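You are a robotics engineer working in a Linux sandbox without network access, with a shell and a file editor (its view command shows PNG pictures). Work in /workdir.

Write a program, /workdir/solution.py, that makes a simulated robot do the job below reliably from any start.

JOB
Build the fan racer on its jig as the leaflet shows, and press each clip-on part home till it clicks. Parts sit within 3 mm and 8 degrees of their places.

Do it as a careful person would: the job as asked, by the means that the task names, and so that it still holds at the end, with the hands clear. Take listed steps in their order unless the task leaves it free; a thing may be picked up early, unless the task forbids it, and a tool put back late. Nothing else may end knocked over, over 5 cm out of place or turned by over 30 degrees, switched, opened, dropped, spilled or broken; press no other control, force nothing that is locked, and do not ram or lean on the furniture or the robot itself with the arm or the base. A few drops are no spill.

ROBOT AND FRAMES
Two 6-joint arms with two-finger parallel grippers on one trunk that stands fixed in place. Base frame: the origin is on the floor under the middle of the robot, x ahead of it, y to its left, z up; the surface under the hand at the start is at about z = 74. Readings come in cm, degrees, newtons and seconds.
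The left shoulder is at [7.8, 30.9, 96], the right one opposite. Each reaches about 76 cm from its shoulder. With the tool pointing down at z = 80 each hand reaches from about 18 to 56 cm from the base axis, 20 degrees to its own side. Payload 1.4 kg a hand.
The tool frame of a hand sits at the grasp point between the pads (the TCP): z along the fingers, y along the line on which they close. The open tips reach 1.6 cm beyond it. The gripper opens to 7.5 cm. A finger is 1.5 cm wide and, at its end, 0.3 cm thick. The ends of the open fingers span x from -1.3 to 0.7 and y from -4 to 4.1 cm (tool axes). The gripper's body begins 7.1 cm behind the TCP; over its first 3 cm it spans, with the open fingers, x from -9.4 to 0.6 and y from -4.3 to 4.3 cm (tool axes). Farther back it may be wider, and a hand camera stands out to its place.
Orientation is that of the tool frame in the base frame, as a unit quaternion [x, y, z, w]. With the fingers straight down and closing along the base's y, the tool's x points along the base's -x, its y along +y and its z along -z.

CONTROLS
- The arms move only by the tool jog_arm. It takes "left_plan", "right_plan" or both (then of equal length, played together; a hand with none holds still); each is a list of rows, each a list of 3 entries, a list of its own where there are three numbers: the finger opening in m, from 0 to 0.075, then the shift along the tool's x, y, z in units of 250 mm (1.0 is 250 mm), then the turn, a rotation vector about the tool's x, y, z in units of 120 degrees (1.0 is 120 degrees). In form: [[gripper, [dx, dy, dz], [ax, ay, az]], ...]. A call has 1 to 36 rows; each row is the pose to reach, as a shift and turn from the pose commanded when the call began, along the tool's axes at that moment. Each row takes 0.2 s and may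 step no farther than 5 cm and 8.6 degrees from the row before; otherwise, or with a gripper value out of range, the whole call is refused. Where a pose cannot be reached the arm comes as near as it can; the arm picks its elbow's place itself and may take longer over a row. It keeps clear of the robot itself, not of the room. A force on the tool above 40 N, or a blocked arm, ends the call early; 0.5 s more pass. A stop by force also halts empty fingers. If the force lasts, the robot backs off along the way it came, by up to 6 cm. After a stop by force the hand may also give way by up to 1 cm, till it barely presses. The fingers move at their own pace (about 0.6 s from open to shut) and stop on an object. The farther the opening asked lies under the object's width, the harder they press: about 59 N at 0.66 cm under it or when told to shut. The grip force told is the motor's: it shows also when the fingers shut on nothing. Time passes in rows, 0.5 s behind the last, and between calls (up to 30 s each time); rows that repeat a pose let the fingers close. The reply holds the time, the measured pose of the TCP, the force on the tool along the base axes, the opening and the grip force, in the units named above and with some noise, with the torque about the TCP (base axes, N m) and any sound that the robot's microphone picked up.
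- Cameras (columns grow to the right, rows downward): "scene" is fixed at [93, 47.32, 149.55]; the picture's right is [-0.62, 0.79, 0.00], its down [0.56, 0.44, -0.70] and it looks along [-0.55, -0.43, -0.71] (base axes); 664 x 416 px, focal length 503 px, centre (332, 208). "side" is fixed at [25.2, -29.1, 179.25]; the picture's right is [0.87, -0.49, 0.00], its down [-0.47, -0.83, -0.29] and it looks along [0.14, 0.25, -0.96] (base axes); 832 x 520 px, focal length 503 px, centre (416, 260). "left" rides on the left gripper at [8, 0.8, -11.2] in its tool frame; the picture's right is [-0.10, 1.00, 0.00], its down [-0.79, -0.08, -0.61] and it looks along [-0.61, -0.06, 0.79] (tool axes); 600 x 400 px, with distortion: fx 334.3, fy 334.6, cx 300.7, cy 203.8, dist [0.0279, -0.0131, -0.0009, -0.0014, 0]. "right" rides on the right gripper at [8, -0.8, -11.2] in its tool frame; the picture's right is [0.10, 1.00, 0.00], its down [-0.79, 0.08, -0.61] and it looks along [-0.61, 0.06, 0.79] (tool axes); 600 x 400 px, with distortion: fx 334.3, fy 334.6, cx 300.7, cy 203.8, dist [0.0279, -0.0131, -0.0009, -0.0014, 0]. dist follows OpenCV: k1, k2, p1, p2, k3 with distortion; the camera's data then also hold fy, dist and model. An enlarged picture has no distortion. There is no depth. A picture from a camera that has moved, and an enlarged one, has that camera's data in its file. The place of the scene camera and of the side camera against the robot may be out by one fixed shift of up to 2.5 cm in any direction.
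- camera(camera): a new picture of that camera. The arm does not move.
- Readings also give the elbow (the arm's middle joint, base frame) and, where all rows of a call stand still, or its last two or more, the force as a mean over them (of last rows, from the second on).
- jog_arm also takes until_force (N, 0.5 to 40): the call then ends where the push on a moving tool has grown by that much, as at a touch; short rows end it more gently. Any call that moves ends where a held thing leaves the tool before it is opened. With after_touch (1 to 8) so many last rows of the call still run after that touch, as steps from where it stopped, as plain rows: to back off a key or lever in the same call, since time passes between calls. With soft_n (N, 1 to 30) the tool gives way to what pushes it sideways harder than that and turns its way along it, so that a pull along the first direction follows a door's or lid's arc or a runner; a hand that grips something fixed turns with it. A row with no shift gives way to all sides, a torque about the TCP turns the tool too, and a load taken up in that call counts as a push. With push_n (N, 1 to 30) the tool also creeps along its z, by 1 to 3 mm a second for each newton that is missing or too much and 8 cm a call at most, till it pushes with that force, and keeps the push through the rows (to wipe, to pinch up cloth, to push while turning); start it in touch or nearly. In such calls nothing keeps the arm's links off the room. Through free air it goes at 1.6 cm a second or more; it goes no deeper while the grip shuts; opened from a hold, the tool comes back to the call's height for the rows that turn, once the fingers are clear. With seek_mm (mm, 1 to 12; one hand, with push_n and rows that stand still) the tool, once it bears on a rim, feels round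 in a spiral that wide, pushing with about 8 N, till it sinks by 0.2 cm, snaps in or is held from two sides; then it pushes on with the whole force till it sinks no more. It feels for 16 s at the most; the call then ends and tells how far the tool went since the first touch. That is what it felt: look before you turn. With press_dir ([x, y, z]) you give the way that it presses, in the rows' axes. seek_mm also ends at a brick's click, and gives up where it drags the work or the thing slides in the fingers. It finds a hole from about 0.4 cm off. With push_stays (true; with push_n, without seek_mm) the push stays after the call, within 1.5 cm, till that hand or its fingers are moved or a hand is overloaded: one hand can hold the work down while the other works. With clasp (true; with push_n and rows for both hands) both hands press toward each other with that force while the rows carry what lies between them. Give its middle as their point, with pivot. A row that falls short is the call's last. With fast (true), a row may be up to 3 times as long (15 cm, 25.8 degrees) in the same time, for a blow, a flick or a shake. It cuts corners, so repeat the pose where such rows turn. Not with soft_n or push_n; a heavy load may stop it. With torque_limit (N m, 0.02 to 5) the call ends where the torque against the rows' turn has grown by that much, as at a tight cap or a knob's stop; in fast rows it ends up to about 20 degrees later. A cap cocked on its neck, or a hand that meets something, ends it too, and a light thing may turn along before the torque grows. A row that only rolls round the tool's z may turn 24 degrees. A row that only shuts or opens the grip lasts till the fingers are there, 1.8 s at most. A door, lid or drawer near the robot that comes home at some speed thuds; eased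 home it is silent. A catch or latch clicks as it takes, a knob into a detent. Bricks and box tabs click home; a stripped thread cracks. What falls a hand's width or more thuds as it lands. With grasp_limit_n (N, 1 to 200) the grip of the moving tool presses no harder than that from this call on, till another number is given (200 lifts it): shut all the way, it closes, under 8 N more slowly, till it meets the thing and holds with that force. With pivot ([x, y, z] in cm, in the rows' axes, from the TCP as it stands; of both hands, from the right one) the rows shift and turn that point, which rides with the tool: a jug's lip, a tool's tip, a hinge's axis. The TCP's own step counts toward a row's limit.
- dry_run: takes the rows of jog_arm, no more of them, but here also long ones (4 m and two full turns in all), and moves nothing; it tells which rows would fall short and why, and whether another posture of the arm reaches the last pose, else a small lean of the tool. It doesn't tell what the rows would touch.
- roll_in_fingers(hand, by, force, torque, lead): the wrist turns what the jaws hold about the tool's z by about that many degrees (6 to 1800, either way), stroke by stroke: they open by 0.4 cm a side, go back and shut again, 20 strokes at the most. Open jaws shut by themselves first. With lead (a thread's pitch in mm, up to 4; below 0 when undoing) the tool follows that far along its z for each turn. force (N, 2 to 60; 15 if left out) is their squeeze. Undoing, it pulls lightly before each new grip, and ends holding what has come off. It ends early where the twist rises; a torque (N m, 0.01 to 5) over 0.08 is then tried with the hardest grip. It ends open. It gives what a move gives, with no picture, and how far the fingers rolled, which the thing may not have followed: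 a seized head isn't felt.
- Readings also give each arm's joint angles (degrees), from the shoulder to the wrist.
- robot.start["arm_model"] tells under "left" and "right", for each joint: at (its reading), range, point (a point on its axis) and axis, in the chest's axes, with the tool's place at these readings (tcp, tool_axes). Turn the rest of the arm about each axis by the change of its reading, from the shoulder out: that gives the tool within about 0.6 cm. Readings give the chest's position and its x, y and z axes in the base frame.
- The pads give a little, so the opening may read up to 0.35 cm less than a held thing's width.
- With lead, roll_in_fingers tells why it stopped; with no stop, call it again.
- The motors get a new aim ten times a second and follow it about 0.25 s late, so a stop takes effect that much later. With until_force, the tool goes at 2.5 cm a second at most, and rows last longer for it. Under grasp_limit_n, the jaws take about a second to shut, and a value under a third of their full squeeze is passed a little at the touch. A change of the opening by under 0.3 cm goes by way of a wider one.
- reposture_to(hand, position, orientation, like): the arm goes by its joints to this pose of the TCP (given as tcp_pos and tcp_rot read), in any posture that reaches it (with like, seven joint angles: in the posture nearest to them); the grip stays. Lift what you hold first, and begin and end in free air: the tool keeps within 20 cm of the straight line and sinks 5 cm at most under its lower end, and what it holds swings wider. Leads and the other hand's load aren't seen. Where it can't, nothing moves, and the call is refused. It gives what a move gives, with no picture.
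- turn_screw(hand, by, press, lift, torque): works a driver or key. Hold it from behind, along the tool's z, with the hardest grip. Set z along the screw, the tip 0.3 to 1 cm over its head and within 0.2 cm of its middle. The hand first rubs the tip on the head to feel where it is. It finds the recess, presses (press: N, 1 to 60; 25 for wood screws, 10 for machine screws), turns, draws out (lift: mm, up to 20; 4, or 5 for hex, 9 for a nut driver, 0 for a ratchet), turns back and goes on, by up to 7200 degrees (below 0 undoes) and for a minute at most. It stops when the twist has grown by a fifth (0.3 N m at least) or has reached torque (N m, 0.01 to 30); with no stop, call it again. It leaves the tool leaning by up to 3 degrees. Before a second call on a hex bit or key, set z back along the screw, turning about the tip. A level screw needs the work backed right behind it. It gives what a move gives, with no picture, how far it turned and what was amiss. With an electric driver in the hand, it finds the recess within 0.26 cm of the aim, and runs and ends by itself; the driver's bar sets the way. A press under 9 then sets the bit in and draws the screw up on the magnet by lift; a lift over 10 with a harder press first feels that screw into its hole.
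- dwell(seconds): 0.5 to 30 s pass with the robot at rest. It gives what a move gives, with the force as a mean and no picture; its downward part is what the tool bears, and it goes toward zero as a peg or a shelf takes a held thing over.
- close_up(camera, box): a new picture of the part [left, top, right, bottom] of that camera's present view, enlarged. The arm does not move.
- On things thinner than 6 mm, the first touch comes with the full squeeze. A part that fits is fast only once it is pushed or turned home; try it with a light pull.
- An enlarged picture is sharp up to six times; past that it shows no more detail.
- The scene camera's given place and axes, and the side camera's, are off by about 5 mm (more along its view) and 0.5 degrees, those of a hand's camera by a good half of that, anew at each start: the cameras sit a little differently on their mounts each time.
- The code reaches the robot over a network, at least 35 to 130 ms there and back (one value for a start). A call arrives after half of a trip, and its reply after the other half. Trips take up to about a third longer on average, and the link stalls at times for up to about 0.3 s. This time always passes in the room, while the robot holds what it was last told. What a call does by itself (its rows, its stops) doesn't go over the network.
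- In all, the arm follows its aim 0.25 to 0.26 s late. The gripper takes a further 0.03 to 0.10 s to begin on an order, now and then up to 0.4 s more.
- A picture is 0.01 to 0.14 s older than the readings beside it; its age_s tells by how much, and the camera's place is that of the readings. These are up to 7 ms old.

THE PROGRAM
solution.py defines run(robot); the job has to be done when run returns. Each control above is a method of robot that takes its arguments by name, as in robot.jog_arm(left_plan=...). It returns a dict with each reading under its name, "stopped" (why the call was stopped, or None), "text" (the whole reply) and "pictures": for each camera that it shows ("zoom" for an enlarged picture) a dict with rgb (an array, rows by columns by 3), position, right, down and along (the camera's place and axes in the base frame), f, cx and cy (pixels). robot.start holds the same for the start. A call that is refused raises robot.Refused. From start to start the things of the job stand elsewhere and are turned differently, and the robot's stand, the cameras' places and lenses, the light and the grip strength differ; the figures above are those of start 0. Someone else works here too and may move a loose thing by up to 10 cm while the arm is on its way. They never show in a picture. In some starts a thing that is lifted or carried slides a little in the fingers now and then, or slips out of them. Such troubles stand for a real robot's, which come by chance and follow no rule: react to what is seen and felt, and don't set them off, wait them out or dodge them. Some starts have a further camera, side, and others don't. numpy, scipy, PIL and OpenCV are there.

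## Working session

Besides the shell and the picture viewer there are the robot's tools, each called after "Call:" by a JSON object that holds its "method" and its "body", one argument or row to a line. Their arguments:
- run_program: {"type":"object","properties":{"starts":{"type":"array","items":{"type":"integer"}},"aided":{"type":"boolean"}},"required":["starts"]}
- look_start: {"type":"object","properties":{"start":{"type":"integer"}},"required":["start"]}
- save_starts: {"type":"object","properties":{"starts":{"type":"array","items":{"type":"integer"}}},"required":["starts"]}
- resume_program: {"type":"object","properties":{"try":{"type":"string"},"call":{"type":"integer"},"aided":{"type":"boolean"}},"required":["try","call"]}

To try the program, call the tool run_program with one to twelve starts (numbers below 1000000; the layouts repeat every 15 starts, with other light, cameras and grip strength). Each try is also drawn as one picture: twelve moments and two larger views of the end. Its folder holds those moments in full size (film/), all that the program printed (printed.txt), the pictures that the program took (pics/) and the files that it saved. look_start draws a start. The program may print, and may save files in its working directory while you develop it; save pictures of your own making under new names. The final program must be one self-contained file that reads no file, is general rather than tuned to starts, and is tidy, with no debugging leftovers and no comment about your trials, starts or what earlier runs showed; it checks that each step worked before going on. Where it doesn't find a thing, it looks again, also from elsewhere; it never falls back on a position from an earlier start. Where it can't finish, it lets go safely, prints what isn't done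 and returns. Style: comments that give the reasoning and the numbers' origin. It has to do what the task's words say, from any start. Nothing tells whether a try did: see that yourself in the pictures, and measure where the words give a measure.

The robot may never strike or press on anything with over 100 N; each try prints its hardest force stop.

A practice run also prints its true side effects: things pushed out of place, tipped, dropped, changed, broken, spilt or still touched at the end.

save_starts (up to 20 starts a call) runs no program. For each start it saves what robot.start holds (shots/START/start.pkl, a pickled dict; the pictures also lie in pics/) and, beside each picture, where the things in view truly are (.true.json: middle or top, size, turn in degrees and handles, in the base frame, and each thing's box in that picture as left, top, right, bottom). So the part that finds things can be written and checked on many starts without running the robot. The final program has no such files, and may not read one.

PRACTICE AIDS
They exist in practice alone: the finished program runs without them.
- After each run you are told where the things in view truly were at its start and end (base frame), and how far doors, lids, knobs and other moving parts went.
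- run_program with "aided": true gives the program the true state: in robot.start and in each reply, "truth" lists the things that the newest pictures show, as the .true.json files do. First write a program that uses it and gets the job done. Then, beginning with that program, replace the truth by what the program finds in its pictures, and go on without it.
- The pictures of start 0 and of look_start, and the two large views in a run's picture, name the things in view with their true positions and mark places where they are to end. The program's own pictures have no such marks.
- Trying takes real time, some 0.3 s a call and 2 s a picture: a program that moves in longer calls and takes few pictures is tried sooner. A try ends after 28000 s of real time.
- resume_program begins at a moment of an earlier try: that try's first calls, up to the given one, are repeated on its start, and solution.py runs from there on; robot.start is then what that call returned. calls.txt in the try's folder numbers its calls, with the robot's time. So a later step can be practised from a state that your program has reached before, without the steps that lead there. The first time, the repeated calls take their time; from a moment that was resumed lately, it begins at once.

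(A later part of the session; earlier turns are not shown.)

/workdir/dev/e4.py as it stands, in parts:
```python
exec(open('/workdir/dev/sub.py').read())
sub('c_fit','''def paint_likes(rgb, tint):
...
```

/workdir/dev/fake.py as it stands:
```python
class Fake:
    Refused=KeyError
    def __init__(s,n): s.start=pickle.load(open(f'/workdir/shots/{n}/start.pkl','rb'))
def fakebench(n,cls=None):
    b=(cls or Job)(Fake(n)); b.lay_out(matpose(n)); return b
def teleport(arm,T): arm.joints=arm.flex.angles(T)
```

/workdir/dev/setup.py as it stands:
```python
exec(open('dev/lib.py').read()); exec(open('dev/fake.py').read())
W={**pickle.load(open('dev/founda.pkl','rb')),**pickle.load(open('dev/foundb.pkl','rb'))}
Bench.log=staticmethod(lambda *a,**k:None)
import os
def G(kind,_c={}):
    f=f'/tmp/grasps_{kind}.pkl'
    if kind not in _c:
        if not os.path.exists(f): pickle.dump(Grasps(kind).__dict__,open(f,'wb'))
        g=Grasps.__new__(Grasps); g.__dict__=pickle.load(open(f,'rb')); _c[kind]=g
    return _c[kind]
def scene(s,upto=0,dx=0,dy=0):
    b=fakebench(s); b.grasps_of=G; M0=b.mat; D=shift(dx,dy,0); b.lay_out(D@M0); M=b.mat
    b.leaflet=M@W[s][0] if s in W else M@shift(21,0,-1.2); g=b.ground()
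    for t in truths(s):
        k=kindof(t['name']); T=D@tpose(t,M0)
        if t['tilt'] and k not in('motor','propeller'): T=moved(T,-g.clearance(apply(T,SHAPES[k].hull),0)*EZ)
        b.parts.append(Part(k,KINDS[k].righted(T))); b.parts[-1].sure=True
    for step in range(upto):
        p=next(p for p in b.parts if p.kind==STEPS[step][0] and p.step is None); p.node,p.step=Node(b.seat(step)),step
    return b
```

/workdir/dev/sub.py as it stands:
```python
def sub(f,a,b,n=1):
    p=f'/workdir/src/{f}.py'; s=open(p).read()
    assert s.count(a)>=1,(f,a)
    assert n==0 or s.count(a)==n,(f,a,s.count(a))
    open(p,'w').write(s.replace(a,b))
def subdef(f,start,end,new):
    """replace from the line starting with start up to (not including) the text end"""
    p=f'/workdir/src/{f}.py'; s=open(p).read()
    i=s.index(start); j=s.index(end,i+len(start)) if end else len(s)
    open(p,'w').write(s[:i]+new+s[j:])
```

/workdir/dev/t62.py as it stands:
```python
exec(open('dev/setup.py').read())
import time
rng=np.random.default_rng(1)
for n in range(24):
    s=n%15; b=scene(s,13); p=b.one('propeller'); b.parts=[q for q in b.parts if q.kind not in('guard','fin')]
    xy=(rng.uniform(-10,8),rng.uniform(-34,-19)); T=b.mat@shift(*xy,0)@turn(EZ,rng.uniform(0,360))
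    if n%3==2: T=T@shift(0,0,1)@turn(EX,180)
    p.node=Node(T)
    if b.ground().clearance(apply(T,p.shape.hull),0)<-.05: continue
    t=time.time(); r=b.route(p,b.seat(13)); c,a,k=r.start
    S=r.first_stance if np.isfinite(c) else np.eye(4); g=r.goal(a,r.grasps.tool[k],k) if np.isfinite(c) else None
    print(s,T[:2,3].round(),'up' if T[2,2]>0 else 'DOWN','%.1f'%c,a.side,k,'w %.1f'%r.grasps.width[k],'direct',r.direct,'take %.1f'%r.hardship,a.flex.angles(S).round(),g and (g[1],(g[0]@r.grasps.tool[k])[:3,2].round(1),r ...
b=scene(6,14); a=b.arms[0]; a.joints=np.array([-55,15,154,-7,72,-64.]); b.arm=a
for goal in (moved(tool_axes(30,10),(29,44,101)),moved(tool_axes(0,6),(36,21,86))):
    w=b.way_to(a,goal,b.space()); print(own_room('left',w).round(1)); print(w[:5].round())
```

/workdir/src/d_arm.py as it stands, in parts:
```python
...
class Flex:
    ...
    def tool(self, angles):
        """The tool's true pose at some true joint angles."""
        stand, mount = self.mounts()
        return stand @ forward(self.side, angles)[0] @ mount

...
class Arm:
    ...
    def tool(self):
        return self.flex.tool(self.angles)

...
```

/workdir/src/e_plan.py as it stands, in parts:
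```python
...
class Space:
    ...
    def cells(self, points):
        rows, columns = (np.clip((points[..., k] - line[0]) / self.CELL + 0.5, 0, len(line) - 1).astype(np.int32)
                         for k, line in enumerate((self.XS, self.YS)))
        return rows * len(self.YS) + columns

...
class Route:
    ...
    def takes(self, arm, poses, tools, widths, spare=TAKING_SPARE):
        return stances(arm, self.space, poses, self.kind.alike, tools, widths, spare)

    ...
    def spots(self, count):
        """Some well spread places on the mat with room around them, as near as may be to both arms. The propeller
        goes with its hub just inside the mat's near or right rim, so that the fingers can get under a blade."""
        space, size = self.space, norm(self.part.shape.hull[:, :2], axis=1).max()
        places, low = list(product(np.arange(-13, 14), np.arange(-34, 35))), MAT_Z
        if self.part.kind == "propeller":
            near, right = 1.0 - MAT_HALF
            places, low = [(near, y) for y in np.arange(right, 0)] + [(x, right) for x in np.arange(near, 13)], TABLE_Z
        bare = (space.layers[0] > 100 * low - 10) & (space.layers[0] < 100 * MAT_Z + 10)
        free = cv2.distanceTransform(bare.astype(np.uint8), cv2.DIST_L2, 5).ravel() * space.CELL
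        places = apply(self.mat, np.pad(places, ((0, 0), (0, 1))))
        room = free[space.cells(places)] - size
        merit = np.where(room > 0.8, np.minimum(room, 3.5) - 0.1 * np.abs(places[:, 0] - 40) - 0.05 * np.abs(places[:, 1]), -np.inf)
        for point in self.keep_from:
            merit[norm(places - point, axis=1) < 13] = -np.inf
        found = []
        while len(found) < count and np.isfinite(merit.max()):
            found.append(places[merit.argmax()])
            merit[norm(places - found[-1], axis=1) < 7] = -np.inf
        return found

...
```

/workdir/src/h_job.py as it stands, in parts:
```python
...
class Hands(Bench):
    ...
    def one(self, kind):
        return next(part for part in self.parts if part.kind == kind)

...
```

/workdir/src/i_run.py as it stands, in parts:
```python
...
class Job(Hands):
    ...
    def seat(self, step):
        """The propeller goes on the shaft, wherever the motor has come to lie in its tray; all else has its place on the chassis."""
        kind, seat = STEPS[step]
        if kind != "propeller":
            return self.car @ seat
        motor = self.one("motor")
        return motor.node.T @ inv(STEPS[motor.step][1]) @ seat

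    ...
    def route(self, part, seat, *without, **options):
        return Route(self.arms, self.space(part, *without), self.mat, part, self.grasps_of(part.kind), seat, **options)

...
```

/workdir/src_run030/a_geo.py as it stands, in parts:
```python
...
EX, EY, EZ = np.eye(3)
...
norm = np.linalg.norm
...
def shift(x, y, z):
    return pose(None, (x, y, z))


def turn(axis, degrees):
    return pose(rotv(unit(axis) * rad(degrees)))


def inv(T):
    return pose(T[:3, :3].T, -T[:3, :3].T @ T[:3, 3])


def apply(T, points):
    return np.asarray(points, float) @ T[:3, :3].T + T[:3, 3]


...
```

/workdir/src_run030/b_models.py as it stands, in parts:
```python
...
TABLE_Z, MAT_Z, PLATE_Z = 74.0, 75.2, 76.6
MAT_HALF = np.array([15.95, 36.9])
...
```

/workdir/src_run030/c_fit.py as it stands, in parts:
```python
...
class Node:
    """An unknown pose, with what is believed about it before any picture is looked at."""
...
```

```bash
cd /workdir && cat > dev/t64.py <<'EOF'
exec(open('dev/setup.py').read())
import time
for s in (4,11,9,0):
    b=scene(s,13); p=b.one('propeller'); b.parts=[q for q in b.parts if q.kind not in('guard','fin')]
    p.node=Node(b.mat@shift(-3,-24,0)); r=b.route(p,b.seat(13)); g=r.grasps; a=b.arms[1]
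    print('layout',s,[apply(inv(b.mat),x)[:2].round() for x in r.spots(6)])
    ks=np.flatnonzero(np.isfinite(r.seating[a]))
    near,right=1-MAT_HALF
    for k in ks:
        out=[]
        for xy in ((near,-25),(near,right),(-5,right)):
            poses=np.array([b.mat@shift(*xy,0)@turn(EZ,y) for y in range(0,120,5)])
            c=r.takes(a,poses,g.tool[[k]],g.width[k])[0][:,0]
            out.append('%.1f/%d'%(c.min(),np.isfinite(c).sum()))
        print(k,g.width[k],g.weakness[k],'seat %.1f'%r.seating[a][k],g.tool[k][:3,2].round(2),out)
EOF
python3 dev/t64.py
```

```text
layout 4 [array([ -6., -36.]), array([-13., -36.]), array([  4., -36.])]
0 5.5 2.0 seat 6.3 [ 0.09 -0.52 -0.85] ['inf/0', 'inf/0', 'inf/0']
2 5.5 2.0 seat 5.0 [ 0.1  -0.58 -0.81] ['inf/0', 'inf/0', 'inf/0']
4 5.5 2.0 seat 4.2 [ 0.11 -0.63 -0.77] ['inf/0', 'inf/0', 'inf/0']
6 5.5 2.0 seat 3.8 [ 0.12 -0.68 -0.72] ['inf/0', 'inf/0', 'inf/0']
8 5.5 2.0 seat 5.5 [-0.06  0.53 -0.85] ['inf/0', '3.0/7', 'inf/0']
10 5.5 2.0 seat 5.2 [-0.06  0.58 -0.81] ['inf/0', '4.1/10', 'inf/0']
12 5.5 2.0 seat 4.3 [-0.07  0.64 -0.77] ['9.5/1', '2.2/14', '8.7/2']
14 5.5 2.0 seat 4.0 [-0.07  0.69 -0.72] ['inf/0', 'inf/0', 'inf/0']
45 2.45 4.5 seat 9.2 [-0.6   0.32  0.73] ['inf/0', 'inf/0', 'inf/0']
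47 2.45 5.5 seat 9.9 [-0.6   0.32  0.73] ['inf/0', 'inf/0', 'inf/0']
48 2.45 4.5 seat 6.5 [-0.52 -0.79 -0.33] ['inf/0', 'inf/0', 'inf/0']
49 2.45 4.5 seat 6.6 [-0.7   0.63  0.33] ['inf/0', 'inf/0', 'inf/0']
50 2.45 5.5 seat 7.2 [-0.52 -0.79 -0.33] ['inf/0', 'inf/0', 'inf/0']
51 2.45 5.5 seat 7.3 [-0.7   0.63  0.33] ['inf/0', 'inf/0', 'inf/0']
52 2.45 4.5 seat 6.7 [-0.52 -0.71 -0.48] ['inf/0', 'inf/0', 'inf/0']
53 2.45 4.5 seat 8.1 [-0.69  0.54  0.48] ['inf/0', 'inf/0', 'inf/0']
54 2.45 5.5 seat 7.4 [-0.52 -0.71 -0.48] ['inf/0', 'inf/0', 'inf/0']
55 2.45 5.5 seat 7.8 [-0.69  0.54  0.48] ['inf/0', 'inf/0', 'inf/0']
56 2.45 4.5 seat 7.0 [-0.52 -0.6  -0.61] ['inf/0', 'inf/0', 'inf/0']
58 2.45 5.5 seat 7.7 [-0.52 -0.6  -0.61] ['inf/0', 'inf/0', 'inf/0']
59 2.45 5.5 seat 9.6 [-0.66  0.44  0.61] ['inf/0', 'inf/0', 'inf/0']
60 2.45 4.5 seat 7.3 [-0.5  -0.47 -0.73] ['inf/0', 'inf/0', 'inf/0']
62 2.45 5.5 seat 8.0 [-0.5  -0.47 -0.73] ['inf/0', 'inf/0', 'inf/0']
64 2.45 4.5 seat 7.8 [-0.46 -0.33 -0.83] ['inf/0', 'inf/0', 'inf/0']
66 2.45 5.5 seat 8.4 [-0.46 -0.33 -0.83] ['inf/0', 'inf/0', 'inf/0']
68 2.45 4.5 seat 8.1 [-0.41 -0.18 -0.9 ] ['11.0/3', '3.8/2', 'inf/0']
70 2.45 5.5 seat 8.8 [-0.41 -0.18 -0.9 ] ['11.0/3', '4.2/2', '7.9/1']
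72 2.45 4.5 seat 8.7 [-0.35 -0.02 -0.94] ['8.2/7', '2.0/6', 'inf/0']
74 2.45 5.5 seat 9.4 [-0.35 -0.02 -0.94] ['8.8/7', '2.1/4', '7.7/1']
layout 11 [array([-12., -36.]), array([ -5., -36.]), array([  4., -36.])]
0 5.5 2.0 seat 6.5 [ 0.09 -0.52 -0.85] ['inf/0', 'inf/0', 'inf/0']
2 5.5 2.0 seat 5.1 [ 0.1  -0.58 -0.81] ['inf/0', 'inf/0', 'inf/0']
4 5.5 2.0 seat 4.3 [ 0.11 -0.63 -0.77] ['inf/0', 'inf/0', 'inf/0']
6 5.5 2.0 seat 3.9 [ 0.12 -0.68 -0.72] ['inf/0', 'inf/0', 'inf/0']
10 5.5 2.0 seat 19.5 [-0.06  0.58 -0.81] ['inf/0', '5.1/7', 'inf/0']
12 5.5 2.0 seat 11.2 [-0.07  0.64 -0.77] ['inf/0', '5.2/6', '8.8/2']
14 5.5 2.0 seat 11.5 [-0.07  0.69 -0.72] ['inf/0', 'inf/0', 'inf/0']
45 2.45 4.5 seat 13.8 [-0.6   0.32  0.73] ['inf/0', 'inf/0', 'inf/0']
47 2.45 5.5 seat 10.1 [-0.6   0.32  0.73] ['inf/0', 'inf/0', 'inf/0']
48 2.45 4.5 seat 6.8 [-0.52 -0.79 -0.33] ['inf/0', '5.2/5', 'inf/0']
49 2.45 4.5 seat 7.0 [-0.7   0.63  0.33] ['inf/0', 'inf/0', 'inf/0']
50 2.45 5.5 seat 7.5 [-0.52 -0.79 -0.33] ['inf/0', '5.5/5', 'inf/0']
51 2.45 5.5 seat 7.7 [-0.7   0.63  0.33] ['inf/0', 'inf/0', 'inf/0']
52 2.45 4.5 seat 7.0 [-0.52 -0.71 -0.48] ['inf/0', '3.7/9', 'inf/0']
53 2.45 4.5 seat 8.4 [-0.69  0.54  0.48] ['inf/0', 'inf/0', 'inf/0']
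54 2.45 5.5 seat 7.7 [-0.52 -0.71 -0.48] ['inf/0', '3.8/8', 'inf/0']
55 2.45 5.5 seat 8.1 [-0.69  0.54  0.48] ['inf/0', 'inf/0', 'inf/0']
56 2.45 4.5 seat 7.3 [-0.52 -0.6  -0.61] ['11.8/1', '3.7/13', 'inf/0']
58 2.45 5.5 seat 8.0 [-0.52 -0.6  -0.61] ['5.7/3', '3.7/15', 'inf/0']
59 2.45 5.5 seat 10.4 [-0.66  0.44  0.61] ['inf/0', 'inf/0', 'inf/0']
60 2.45 4.5 seat 7.6 [-0.5  -0.47 -0.73] ['3.8/7', '2.8/15', 'inf/0']
62 2.45 5.5 seat 8.3 [-0.5  -0.47 -0.73] ['3.4/11', '2.8/17', 'inf/0']
64 2.45 4.5 seat 8.2 [-0.46 -0.33 -0.83] ['1.4/9', '1.1/16', 'inf/0']
66 2.45 5.5 seat 8.7 [-0.46 -0.33 -0.83] ['1.3/12', '1.1/18', '5.4/1']
68 2.45 4.5 seat 8.7 [-0.41 -0.18 -0.9 ] ['0.9/19', '0.8/17', '8.5/1']
70 2.45 5.5 seat 9.3 [-0.41 -0.18 -0.9 ] ['0.9/21', '0.8/19', '3.1/3']
72 2.45 4.5 seat 9.4 [-0.35 -0.02 -0.94] ['0.7/17', '0.2/17', '8.4/1']
74 2.45 5.5 seat 10.6 [-0.35 -0.02 -0.94] ['0.7/20', '0.2/19', '2.1/3']
layout 9 [array([ -6., -36.]), array([-13., -36.]), array([  4., -36.])]
0 5.5 2.0 seat 6.3 [ 0.09 -0.52 -0.85] ['inf/0', 'inf/0', 'inf/0']
2 5.5 2.0 seat 5.0 [ 0.1  -0.58 -0.81] ['inf/0', 'inf/0', 'inf/0']
4 5.5 2.0 seat 4.1 [ 0.11 -0.63 -0.77] ['inf/0', 'inf/0', 'inf/0']
6 5.5 2.0 seat 3.8 [ 0.12 -0.68 -0.72] ['inf/0', 'inf/0', 'inf/0']
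8 5.5 2.0 seat 5.1 [-0.06  0.53 -0.85] ['inf/0', '3.0/7', 'inf/0']
10 5.5 2.0 seat 4.8 [-0.06  0.58 -0.81] ['inf/0', '4.1/10', 'inf/0']
12 5.5 2.0 seat 4.3 [-0.07  0.64 -0.77] ['9.3/1', '2.2/16', '8.7/2']
14 5.5 2.0 seat 4.0 [-0.07  0.69 -0.72] ['inf/0', 'inf/0', 'inf/0']
44 2.45 4.5 seat 8.0 [-0.5  -0.47 -0.73] ['6.6/2', '5.1/4', 'inf/0']
46 2.45 5.5 seat 8.7 [-0.5  -0.47 -0.73] ['6.7/3', '3.0/4', 'inf/0']
48 2.45 4.5 seat 6.5 [-0.52 -0.79 -0.33] ['inf/0', 'inf/0', 'inf/0']
49 2.45 4.5 seat 6.7 [-0.7   0.63  0.33] ['inf/0', 'inf/0', 'inf/0']
50 2.45 5.5 seat 7.2 [-0.52 -0.79 -0.33] ['inf/0', 'inf/0', 'inf/0']
51 2.45 5.5 seat 7.4 [-0.7   0.63  0.33] ['inf/0', 'inf/0', 'inf/0']
52 2.45 4.5 seat 6.7 [-0.52 -0.71 -0.48] ['inf/0', 'inf/0', 'inf/0']
53 2.45 4.5 seat 8.1 [-0.69  0.54  0.48] ['inf/0', 'inf/0', 'inf/0']
54 2.45 5.5 seat 7.4 [-0.52 -0.71 -0.48] ['inf/0', 'inf/0', 'inf/0']
55 2.45 5.5 seat 7.8 [-0.69  0.54  0.48] ['inf/0', 'inf/0', 'inf/0']
56 2.45 4.5 seat 7.0 [-0.52 -0.6  -0.61] ['inf/0', 'inf/0', 'inf/0']
58 2.45 5.5 seat 7.7 [-0.52 -0.6  -0.61] ['inf/0', 'inf/0', 'inf/0']
59 2.45 5.5 seat 9.7 [-0.66  0.44  0.61] ['inf/0', 'inf/0', 'inf/0']
60 2.45 4.5 seat 7.3 [-0.5  -0.47 -0.73] ['inf/0', 'inf/0', 'inf/0']
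62 2.45 5.5 seat 8.0 [-0.5  -0.47 -0.73] ['inf/0', 'inf/0', 'inf/0']
64 2.45 4.5 seat 7.8 [-0.46 -0.33 -0.83] ['inf/0', '4.6/1', 'inf/0']
66 2.45 5.5 seat 8.4 [-0.46 -0.33 -0.83] ['inf/0', '5.1/1', 'inf/0']
68 2.45 4.5 seat 8.1 [-0.41 -0.18 -0.9 ] ['inf/0', '2.5/4', '8.5/1']
70 2.45 5.5 seat 8.8 [-0.41 -0.18 -0.9 ] ['inf/0', '2.7/4', '3.1/3']
72 2.45 4.5 seat 8.6 [-0.35 -0.02 -0.94] ['8.0/5', '2.5/7', '8.2/1']
74 2.45 5.5 seat 9.3 [-0.35 -0.02 -0.94] ['8.7/3', '2.2/6', '2.0/3']
layout 0 [array([-11., -36.]), array([ -4., -36.]), array([  4., -36.])]
0 5.5 2.0 seat 6.3 [ 0.09 -0.52 -0.85] ['inf/0', 'inf/0', 'inf/0']
2 5.5 2.0 seat 5.0 [ 0.1  -0.58 -0.81] ['inf/0', 'inf/0', 'inf/0']
4 5.5 2.0 seat 4.2 [ 0.11 -0.63 -0.77] ['inf/0', 'inf/0', 'inf/0']
6 5.5 2.0 seat 3.8 [ 0.12 -0.68 -0.72] ['inf/0', 'inf/0', 'inf/0']
8 5.5 2.0 seat 5.9 [-0.06  0.53 -0.85] ['inf/0', '3.0/7', 'inf/0']
10 5.5 2.0 seat 5.6 [-0.06  0.58 -0.81] ['inf/0', '4.7/10', 'inf/0']
12 5.5 2.0 seat 5.0 [-0.07  0.64 -0.77] ['inf/0', '2.6/9', '8.7/2']
14 5.5 2.0 seat 4.9 [-0.07  0.69 -0.72] ['inf/0', 'inf/0', 'inf/0']
40 2.45 4.5 seat 8.3 [-0.46 -0.33 -0.83] ['4.2/5', '1.7/20', '2.2/6']
42 2.45 5.5 seat 9.5 [-0.46 -0.33 -0.83] ['4.2/5', '1.0/21', '1.1/8']
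44 2.45 4.5 seat 7.5 [-0.5  -0.47 -0.73] ['4.5/5', '1.9/8', 'inf/0']
46 2.45 5.5 seat 8.2 [-0.5  -0.47 -0.73] ['4.5/6', '1.4/8', 'inf/0']
48 2.45 4.5 seat 6.6 [-0.52 -0.79 -0.33] ['inf/0', 'inf/0', 'inf/0']
49 2.45 4.5 seat 7.2 [-0.7   0.63  0.33] ['inf/0', 'inf/0', 'inf/0']
50 2.45 5.5 seat 7.3 [-0.52 -0.79 -0.33] ['inf/0', 'inf/0', 'inf/0']
51 2.45 5.5 seat 7.9 [-0.7   0.63  0.33] ['inf/0', 'inf/0', 'inf/0']
52 2.45 4.5 seat 6.8 [-0.52 -0.71 -0.48] ['inf/0', '6.4/2', 'inf/0']
53 2.45 4.5 seat 10.0 [-0.69  0.54  0.48] ['inf/0', 'inf/0', 'inf/0']
54 2.45 5.5 seat 7.5 [-0.52 -0.71 -0.48] ['inf/0', '6.9/2', 'inf/0']
55 2.45 5.5 seat 8.4 [-0.69  0.54  0.48] ['inf/0', 'inf/0', 'inf/0']
56 2.45 4.5 seat 7.1 [-0.52 -0.6  -0.61] ['inf/0', '4.2/4', 'inf/0']
58 2.45 5.5 seat 7.8 [-0.52 -0.6  -0.61] ['inf/0', '4.3/4', 'inf/0']
59 2.45 5.5 seat 14.6 [-0.66  0.44  0.61] ['inf/0', 'inf/0', 'inf/0']
60 2.45 4.5 seat 7.4 [-0.5  -0.47 -0.73] ['inf/0', '3.1/7', 'inf/0']
62 2.45 5.5 seat 8.1 [-0.5  -0.47 -0.73] ['inf/0', '3.1/7', '5.5/1']
64 2.45 4.5 seat 7.8 [-0.46 -0.33 -0.83] ['9.3/3', '1.3/12', '5.5/1']
66 2.45 5.5 seat 8.4 [-0.46 -0.33 -0.83] ['6.5/4', '1.3/12', '2.5/2']
68 2.45 4.5 seat 8.1 [-0.41 -0.18 -0.9 ] ['3.0/19', '1.1/20', '5.0/3']
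70 2.45 5.5 seat 8.8 [-0.41 -0.18 -0.9 ] ['2.8/21', '1.1/21', '1.2/5']
72 2.45 4.5 seat 8.6 [-0.35 -0.02 -0.94] ['1.3/17', '0.5/20', '2.8/3']
74 2.45 5.5 seat 9.3 [-0.35 -0.02 -0.94] ['1.2/20', '0.4/22', '1.1/5']
84 6.2 7.0 seat 11.2 [ 0.12 -0.17 -0.98] ['3.6/24', '0.1/24', '0.6/24']
86 6.2 6.3 seat 11.0 [ 0.12 -0.17 -0.98] ['inf/0', '0.1/8', 'inf/0']
```

```bash
cd /workdir && cat > /tmp/e.py <<'EOF'
exec(open('/workdir/dev/sub.py').read())
subdef('e_plan','        """Some well spread places on the mat','        for point in self.keep_from:','''        """Some well spread places on the mat with room around them, as near as may be to both arms. The propeller goes
        with its hub just inside the mat's rim, best at a corner on the car's rear side: there the fingers get under its blades."""
        space, size = self.space, norm(self.part.shape.hull[:, :2], axis=1).max()
        heights = space.layers[0] / 100 - MAT_Z
        if self.part.kind == "propeller":
            corners = (MAT_HALF - 1) * [(-1, -1), (1, -1)]
            places = np.vstack([np.linspace(*corners, 31), *(np.linspace(corner, corner * (1, 0), 36) for corner in corners)])
            bare, dislike = heights < 0.1, norm(places[:, None] - corners, axis=-1).min(1)
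        else:
            places = np.array(list(product(np.arange(-13, 14), np.arange(-34, 35))))
            bare, dislike = np.abs(heights) < 0.1, np.abs(places + self.mat[:2, 3] - (40, 0)) @ (0.1, 0.05)
        places = apply(self.mat, np.pad(places, ((0, 0), (0, 1))))
        room = cv2.distanceTransform(bare.astype(np.uint8), cv2.DIST_L2, 5).ravel()[space.cells(places)] * space.CELL - size
        merit = np.where(room > 0.8, np.minimum(room, 3.5) - dislike, -np.inf)
''')
EOF
python3 /tmp/e.py && sed -i "s/round(g\[0\]\[2,2\],1))/round(g[0][2,2],1),apply(inv(b.mat),g[0][:3,3]).round())/; s/'guard','fin')\]/'guard',)]/" dev/t62.py && python3 dev/t62.py 2>&1 | head -22; cat dev/t58.py; python3 dev/t58.py
```

```text
0 [ 50. -20.] up 22.1 right 84 w 6.2 direct True take 10.6 [ 2. 61. 63. 60. 11. 65.] (True, array([ 0.2,  1. , -0.1]), np.float64(0.0), array([ 5., -8.,  6.])) 0.2s
2 [ 50. -28.] DOWN 39.9 right 93 w 6.2 direct False take 10.6 [ 3. 57. 69. 54.  0. -5.] (False, array([-0.,  0., -1.]), np.float64(-1.0), array([-15., -36.,   1.])) 0.4s
3 [ 46. -23.] up 28.6 right 88 w 6.2 direct False take 10.5 [ 10.  38. 103.  27.   2.  -9.] (False, array([ 0.2,  0. , -1. ]), np.float64(1.0), array([-15., -36.,   0.])) 0.2s
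4 [ 41. -32.] up 39.4 right 80 w 6.2 direct False take 10.5 [-4. 44. 94. 42.  0.  2.] (False, array([ 0.,  0., -1.]), np.float64(1.0), array([-15., -18.,   0.])) 0.2s
5 [ 49. -27.] DOWN 37.3 right 77 w 6.2 direct False take 10.5 [  5.  47.  87.  34.   2. -10.] (False, array([ 0.1,  0.2, -1. ]), np.float64(-1.0), array([-15., -36.,   1.])) 0.3s
6 [ 39. -40.] up 23.2 right 92 w 6.2 direct False take 10.5 [-18.  38. 105.  37.   0.   7.] (False, array([ 0.,  0., -1.]), np.float64(1.0), array([-15., -36.,   0.])) 0.2s
7 [ 46. -27.] up 21.9 right 84 w 6.2 direct True take 10.5 [  18.   38.  109.   31.  -12. -100.] (True, array([ 0.2,  1. , -0.1]), np.float64(0.0), array([ 5., -8.,  6.])) 0.2s
8 [ 53. -23.] DOWN 40.2 right 89 w 6.2 direct False take 10.6 [ 8. 51. 80. 38. -1.  4.] (False, array([ 0.1,  0.2, -1. ]), np.float64(-1.0), array([-15., -36.,   1.])) 0.3s
9 [ 40. -37.] up 23.1 right 92 w 6.2 direct False take 10.5 [ -7.  36. 109.  36.   0. -61.] (False, array([ 0.,  0., -1.]), np.float64(1.0), array([-15., -36.,   0.])) 0.1s
10 [ 50. -27.] up 21.4 right 84 w 6.2 direct True take 10.6 [ 16.  47.  91.  41. -12. -94.] (True, array([ 0.2,  1. , -0.1]), np.float64(0.0), array([ 5., -8.,  6.])) 0.2s
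11 [ 59. -35.] DOWN inf left 0 w 5.5 direct True take inf [-109.  160.   25. -186.    0.  109.] None 0.1s
12 [ 36. -21.] up 21.9 right 84 w 6.2 direct True take 10.5 [ 24.  45.  95.  50.  -5. -26.] (True, array([ 0.2,  1. , -0.1]), np.float64(0.0), array([ 5., -8.,  6.])) 0.1s
13 [ 37. -29.] up 23.3 right 96 w 6.2 direct False take 10.5 [-12.  26. 131.  22.  12.  97.] (False, array([-0.1, -0.2, -1. ]), np.float64(1.0), array([-15., -36.,   0.])) 0.1s
0 [ 50. -26.] up 21.9 right 84 w 6.2 direct True take 10.6 [-7. 54. 78. 51. 12. 76.] (True, array([ 0.2,  1. , -0.1]), np.float64(0.0), array([ 5., -8.,  6.])) 0.2s
1 [ 38. -27.] up 23.1 right 92 w 6.2 direct False take 10.5 [ 11.  31. 117.  32.   0. -60.] (False, array([ 0.,  0., -1.]), np.float64(1.0), array([-15., -36.,   0.])) 0.1s
2 [ 50. -31.] DOWN 39.7 right 97 w 6.2 direct False take 10.6 [  7.  49.  88.  43. -12. -91.] (False, array([-0.1, -0.2, -1. ]), np.float64(-1.0), array([-15., -36.,   1.])) 0.3s
3 [ 49. -33.] up 23.0 right 84 w 6.2 direct True take 10.6 [  8.  56.  73.  56. -11. -65.] (True, array([ 0.2,  1. , -0.1]), np.float64(0.0), array([ 5., -8.,  6.])) 0.1s
4 [ 51. -31.] up 39.6 right 80 w 6.2 direct False take 10.6 [-7. 58. 67. 55.  0. 58.] (False, array([ 0.,  0., -1.]), np.float64(1.0), array([-15., -18.,   0.])) 0.2s
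5 [ 45. -29.] DOWN 37.2 right 77 w 6.2 direct False take 10.5 [ 1. 41. 99. 29. -4. 18.] (False, array([ 0.1,  0.2, -1. ]), np.float64(-1.0), array([-15., -36.,   1.])) 0.3s
6 [ 48. -31.] up 23.2 right 92 w 6.2 direct False take 10.5 [-6. 48. 86. 46.  0. 68.] (False, array([ 0.,  0., -1.]), np.float64(1.0), array([-15., -36.,   0.])) 0.2s
7 [ 44. -24.] up 21.8 right 84 w 6.2 direct True take 10.5 [-4. 49. 87. 50. 11. 61.] (True, array([ 0.2,  1. , -0.1]), np.float64(0.0), array([ 5., -8.,  6.])) 0.1s
8 [ 53. -32.] DOWN 40.2 right 89 w 6.2 direct False take 10.6 [-2. 50. 81. 37. -3. 14.] (False, array([ 0.1,  0.2, -1. ]), np.float64(-1.0), array([-15., -36.,   1.])) 0.2s
exec(open('dev/setup.py').read())
import time
for s in range(15):
    b=scene(s,13); p=b.one('propeller'); b.parts=[q for q in b.parts if q.kind not in('guard',)]
    t=time.time(); r=b.route(p,b.seat(13)); c,a,n=r.start
    T=r.first_stance if np.isfinite(c) else np.eye(4)
    print(s,b.car[:2,3].round(),'%.1f'%c,a.side,n,'w %.1f'%r.grasps.width[n],'direct',r.direct,'take %.1f seat %.1f'%(r.hardship,min(x.min() for x in r.seating.values())),a.flex.angles(T).round(),'%.1fs'%(time.time()-t))
0 [55.  0.] 7.7 right 6 w 5.5 direct True take 3.8 seat 3.8 [-18.  57.  89.  32.  44.  93.] 0.1s
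1 [50. -5.] 8.0 right 10 w 5.5 direct True take 3.2 seat 4.0 [  6.  65.  67.  68. -30. -54.] 0.1s
2 [50.  0.] 7.7 right 6 w 5.5 direct True take 3.7 seat 3.8 [-20.  50. 104.  26.  44.  90.] 0.1s
3 [60.  0.] 8.0 right 6 w 5.5 direct True take 3.9 seat 3.9 [-16.  65.  71.  40.  44.  95.] 0.1s
4 [ 50. -10.] 7.7 right 6 w 5.5 direct True take 2.9 seat 3.8 [-33.  60.  83.  50.  43.  72.] 0.1s
5 [55.  5.] 7.9 right 6 w 5.5 direct True take 3.9 seat 3.8 [-11.  53.  96.  22.  43. 102.] 0.1s
6 [ 50. -10.] 7.7 right 6 w 5.5 direct True take 2.9 seat 3.8 [-33.  60.  83.  50.  43.  72.] 0.1s
7 [55.  0.] 7.7 right 6 w 5.5 direct True take 3.8 seat 3.8 [-18.  57.  89.  32.  44.  93.] 0.1s
8 [50.  0.] 7.7 right 6 w 5.5 direct True take 3.7 seat 3.8 [-20.  50. 104.  26.  44.  90.] 0.1s
9 [50. -5.] 7.7 right 6 w 5.5 direct True take 3.2 seat 3.8 [-27.  54.  95.  38.  44.  80.] 0.1s
10 [55.  5.] 14.7 right 72 w 2.5 direct True take 5.3 seat 3.8 [ 12.  42.  97.  24. -12. -25.] 0.1s
11 [ 60. -10.] 11.2 right 4 w 5.5 direct True take 6.2 seat 3.9 [-26.  78.  42.  65.  40.  82.] 0.1s
12 [50.  5.] 8.8 right 6 w 5.5 direct True take 4.7 seat 3.8 [  25.   43.  122.    2.  -42. -110.] 0.1s
13 [50. -5.] 7.7 right 6 w 5.5 direct True take 3.2 seat 3.8 [-27.  54.  95.  38.  44.  80.] 0.1s
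14 [55. -5.] 7.8 right 6 w 5.5 direct True take 3.8 seat 3.8 [-24.  61.  79.  44.  44.  84.] 0.1s
```

```bash
cd /workdir && for d in runs/030_* runs/031_*; do a=$(stat -c %Y $d/w001_0.jpg); b=$(stat -c %Y $d/log.txt); echo $d $(date -d @$a +%T) $(date -d @$b +%T) $(ls $d/pics/*.png | wc -l) $(wc -l < $d/calls.txt) $(tail -1 $d/log.txt | cut -c1-40); done
```

```text
runs/030_start46 00:08:28 01:43:10 411 1180 END cpu 439.764939423
runs/030_start47 00:08:26 01:41:58 386 1176 END cpu 415.238771244
runs/030_start48 00:09:08 01:40:40 392 1159 END cpu 471.10849095
runs/030_start49 00:09:32 01:46:27 418 1258 END cpu 447.220525163
runs/030_start50 00:09:34 01:47:14 475 1328 END cpu 473.873540401
runs/030_start51 00:09:44 01:47:53 428 1366 <SHORT row 1 (row 1: the arm would meet
runs/030_start52 00:08:24 01:14:03 145 take right cost 22.1 w 2.60/4.2 weak 2.
runs/030_start53 00:08:57 01:36:51 369 1026 END cpu 437.186201239
runs/030_start54 00:08:58 01:43:50 429 1279 END cpu 427.439759599
runs/030_start55 00:08:29 01:42:22 407 1193 END cpu 458.024588317
runs/030_start56 00:09:37 01:38:20 366 1121 END cpu 419.785402729
runs/030_start58 00:08:52 01:39:40 397 1170 END cpu 431.769581168
runs/031_start0 02:03:25 02:22:58 176 524 END cpu 54.960836508
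runs/031_start1 02:02:50 02:32:37 311 910 touch clamp right 0.2 at [ 0. -0. 3.]
runs/031_start10 02:02:51 02:18:47 140 420 END cpu 52.581093967
runs/031_start11 02:03:27 02:40:41 219 849 helper 0.25,0.29,0.16 [-0.3 0.1 0.5]A
runs/031_start12 02:02:50 02:30:51 257 745 take right cost 38.6 w 5.50/7.5 weak 14
runs/031_start14 02:03:24 02:23:13 185 552 END cpu 71.451071258
runs/031_start2 02:03:30 02:21:27 175 516 END cpu 55.919146885
runs/031_start4 02:02:47 02:25:26 249 686 END cpu 71.118902333
bash: runs/030_start52/calls.txt: No such file or directory
```

```bash
cd /workdir && ls runs/030_start52 | head -5; cat runs/030_start52/printed.txt 2>/dev/null | tail -5; tail -5 runs/030_start52/log.txt | cut -c1-300; free -m
```

```text
log.txt
pics
printed.txt
solution.py
w001_0.jpg
 open +1.21 jump -0.11,0.02,0.10 end 0.67 accept 0.15 1.4 -1.3,0.3,0.1° -0.10,0.01,-0.11 76
 gauge 0.52 0.6,0.2,0.3° -0.08,0.06,-0.01 80
STEP 5 jumper t=580 cpu=148
 inspect jumper 2 views sup 0.41 margin 0.12 at [ -8.5 -39.2  -0.5] tilt 89 82
 take right cost 22.1 w 2.60/4.2 weak 2.0 tilt 29
               total        used        free      shared  buff/cache   available
Mem:            3984         421        3340          13         502        3563
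Swap:              0           0           0
```

```bash
cd /workdir && cat src/a_geo.py
```

```text
import time  #D
from contextlib import contextmanager, suppress
from functools import cache, cached_property
from itertools import product
from types import SimpleNamespace

import cv2
import numpy as np
from scipy.spatial import ConvexHull
from scipy.spatial.transform import Rotation

# ---------------------------------------------------------------------------------------------
# Geometry. Lengths are in cm, poses are 4 x 4 matrices.
# ---------------------------------------------------------------------------------------------
EX, EY, EZ = np.eye(3)
rad, deg = np.radians, np.degrees
norm = np.linalg.norm


def unit(v):
    v = np.asarray(v, float)
    return v / np.maximum(norm(v, axis=-1, keepdims=True), 1e-12)


def rotv(v):
    """The rotation matrix of a rotation vector (radians)."""
    return cv2.Rodrigues(np.asarray(v, float))[0]


def logr(R):
    """The rotation vector of a rotation matrix."""
    return Rotation.from_matrix(R[:3, :3]).as_rotvec()


def pose(R=None, p=(0, 0, 0)):
    T = np.eye(4)
    if R is not None:
        T[:3, :3] = R
    T[:3, 3] = p
    return T


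def shift(x, y, z):
    return pose(None, (x, y, z))


def turn(axis, degrees):
    return pose(rotv(unit(axis) * rad(degrees)))


def inv(T):
    return pose(T[:3, :3].T, -T[:3, :3].T @ T[:3, 3])


def apply(T, points):
    return np.asarray(points, float) @ T[:3, :3].T + T[:3, 3]


def moved(T, v):
    """T shifted by v along the outer axes."""
    return pose(T[:3, :3], T[:3, 3] + v)


def nudged(T, twist):
    """T turned about its own origin by twist[:3] and shifted by twist[3:], in the outer axes."""
    return pose(rotv(twist[:3]) @ T[:3, :3], T[:3, 3] + twist[3:])


def gap(A, B):
    """The twist that nudges B to A."""
    return np.r_[logr(A[:3, :3] @ B[:3, :3].T), A[:3, 3] - B[:3, 3]]


def apart(A, B):
    """How far two poses differ, in cm and degrees."""
    g = gap(A, B)
    return norm(g[3:]), deg(norm(g[:3]))


def skew(v):
    return np.array([[0, -v[2], v[1]], [v[2], 0, -v[0]], [-v[1], v[0], 0]])


def aligning(a, b):
    """The least rotation that takes the direction a to the direction b."""
    c = np.cross(a, b)
    if norm(c) < 1e-9 and np.dot(a, b) < 0:
        return rotv(unit(np.cross(a, [0.31, 0.55, 0.77])) * np.pi)
    return rotv(unit(c) * np.arctan2(norm(c), np.dot(a, b)))


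def directions(count):
    """Evenly spread directions: a spiral that goes on by the golden angle."""
    z, angle = np.linspace(-1, 1, 2 * count + 1)[1::2], 2.39996 * np.arange(count)
    return np.c_[np.sqrt(1 - z * z) * np.cos(angle), np.sqrt(1 - z * z) * np.sin(angle), z]


ALL_ROUND = directions(64)


class Piece:
    """A convex solid of one paint: the hull of some points, grown by a rounding radius. A smooth one
    stands for a curved surface and shows no creases."""

    def __init__(self, points, paint, rounding=0.0, trust=1.0, smooth=False):
        points = np.asarray(points, float)
        hull = ConvexHull(points)
        same = np.abs(hull.equations[:, None] - hull.equations[None]).max(2) < 1e-5
        firsts, face = np.unique(same.argmax(1), return_inverse=True)
        self.normals = hull.equations[firsts, :3]
        self.levels = rounding - hull.equations[firsts, 3]
        edges = [(*np.delete(hull.simplices[i], k), face[i], face[j])
                 for i, others in enumerate(hull.neighbors) for k, j in enumerate(others)
                 if i < j and face[i] != face[j]]
        edges = np.array(edges)
        self.ends = points[edges[:, :2]]
        self.sides = edges[:, 2:]
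        self.corners = points[hull.vertices]
        self.middle = (self.corners.min(0) + self.corners.max(0)) / 2
        self.radius = norm(self.corners - self.middle, axis=1).max() + 1.8 * rounding
        self.paint, self.rounding, self.trust, self.smooth = paint, rounding, trust, smooth


def box(xs, ys, zs, paint, rounding=0.0, trust=1.0):
    spans = [(min(s) + rounding, max(s) - rounding) for s in (xs, ys, zs)]
    return Piece(list(product(*spans)), paint, rounding, trust)


def slab(half_x, half_y, corner, zs, paint, rounding=0.0, at=(0, 0), facets=3):
    """An upright block whose plan has round corners."""
    arc = rad(np.linspace(0, 90, facets + 1))
    plan = [(sx * (half_x - corner + (corner - rounding) * np.cos(a)) + at[0],
             sy * (half_y - corner + (corner - rounding) * np.sin(a)) + at[1])
            for a in arc for sx in (-1, 1) for sy in (-1, 1)]
    return Piece([(x, y, z) for x, y in plan for z in (zs[0] + rounding, zs[1] - rounding)], paint, rounding)


def lathe(profile, axis, at, paint, facets=20, trust=1.0, smooth=False):
    """A convex solid of revolution from (height, radius) pairs along the axis with that number."""
    arc = np.arange(facets) * 2 * np.pi / facets
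    fair = 2 / (1 + np.cos(np.pi / facets))     # so that the facets lie as far in as the corners lie out
    points = [(h, r * fair * np.cos(a), r * fair * np.sin(a)) for h, r in profile for a in arc]
    return Piece(np.roll(points, axis, axis=1) + at, paint, trust=trust, smooth=smooth)


def prism(outline, axis, span, paint, rounding=0.0, trust=1.0):
    """An outline in the two other axes (in their natural order), drawn out along the axis with that number."""
    return Piece([np.insert(np.array(p, float), axis, h) for p in outline for h in span], paint, rounding, trust)


class Shape(list):
    """The pieces that make up one thing."""

    def __init__(self, pieces):
        super().__init__(pieces)
        self.middles, self.radii = np.array([p.middle for p in self]), np.array([p.radius for p in self])
        corners = np.vstack([p.corners + p.rounding * np.sign(p.corners - p.middle) for p in self])
        self.hull = corners[ConvexHull(corners).vertices]
        self.middle = (corners.min(0) + corners.max(0)) / 2
        self.radius = norm(corners - self.middle, axis=1).max()

    @cached_property
    def skin(self):
        """Its surface in some 200 patches: their middles, their paints, and the area that each shows to each of ALL_ROUND."""
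        line = np.linspace(-self.radius, self.radius, 36)
        grid = np.array(list(product(line, line, [0])))
        hits = []
        for k, direction in enumerate(ALL_ROUND):
            rays = unit(grid @ (aligning(EZ, direction) @ rotv(k * EZ)).T - 100 * direction)
            reach, who, paint, normal = cast(self.middle + 100 * direction, rays, [(self, np.eye(4))])
            hits.append(np.c_[self.middle + 100 * direction + rays * reach[:, None], normal, paint, np.full(len(rays), k)][who == 0])
        hits = np.vstack(hits)
        for size in 0.3 * 1.15 ** np.arange(16):
            keys = np.c_[np.floor(hits[:, :3] / size), np.abs(hits[:, 3:6]).argmax(1), hits[:, 6]] @ 100.0 ** np.arange(5)
            _, first, patch, counts = np.unique(keys, return_index=True, return_inverse=True, return_counts=True)
            if len(first) < 220:
                break
        middles = np.array([np.bincount(patch, c) for c in hits.T[:3]]).T / counts[:, None]
        areas = np.zeros((len(ALL_ROUND), len(first)), np.float32)
        np.add.at(areas, (hits[:, 7].astype(int), patch), (line[1] - line[0]) ** 2)
        return middles.astype(np.float32), hits[first, 6].astype(int), areas


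def toward(rays, middles, radii):
    """Which rays from the origin pass through which spheres."""
    clear = (middles ** 2).sum(-1) - radii ** 2
    return (rays @ middles.T > np.sqrt(np.maximum(clear, 0))) | (clear < 0)


def cast(origin, rays, solids):
    """What each ray meets first among solids, a list of (shape, pose): its range, the solid's
    number (-1 for none), the piece's paint and the normal there."""
    n = len(rays)
    reach, who = np.full(n, 1e4), np.full(n, -1)
    paint, normal = np.full(n, -1), np.zeros((n, 3))
    for number, (shape, T) in enumerate(solids):
        some = np.flatnonzero(toward(rays, apply(T, shape.middle) - origin, shape.radius))
        if not len(some):
            continue
        o, d = (origin - T[:3, 3]) @ T[:3, :3], rays[some] @ T[:3, :3]
        near = toward(d, shape.middles - o, shape.radii)
        for k in np.flatnonzero(near.any(0)):
            piece, which = shape[k], some[near[:, k]]
            slope = piece.normals @ d[near[:, k]].T
            t = (piece.levels - piece.normals @ o)[:, None] / np.where(np.abs(slope) < 1e-9, 1e-9, slope)
            entry = np.where(slope < 0, t, -1e9)
            first = entry.max(0)
            hit = (first < np.where(slope < 0, 1e9, t).min(0)) & (first > 0) & (first < reach[which])
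            which = which[hit]
            reach[which], who[which], paint[which] = first[hit], number, piece.paint
            normal[which] = piece.normals[entry[:, hit].argmax(0)] @ T[:3, :3].T
    return reach, who, paint, normal


def skyline(pieces, T, xs, ys):
    """The height of the top of some pieces at the pose T over a grid; -inf beside them."""
    top = np.full((len(xs), len(ys)), -np.inf, np.float32)
    for piece in pieces:
        corners, normals = apply(T, piece.corners), piece.normals @ T[:3, :3].T
        (first, last), columns = (np.searchsorted(line, (c.min() - piece.rounding, c.max() + piece.rounding))
                                  for line, c in zip((xs, ys), corners.T))
        upward, columns = normals[:, 2] > -1e-6, slice(*columns)
        for rows in (slice(row, min(row + 100, last)) for row in range(first, last, 100)):
            room = piece.levels + normals @ T[:3, 3] - xs[rows, None, None] * normals[:, 0] - ys[columns, None] * normals[:, 1]
            heights = room / np.where(upward, np.maximum(normals[:, 2], 1e-6), normals[:, 2])
            high, low = heights[..., upward].min(-1), heights[..., ~upward].max(-1)
            top[rows, columns] = np.maximum(top[rows, columns], np.where(low <= high, high, -np.inf))
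    return top
```

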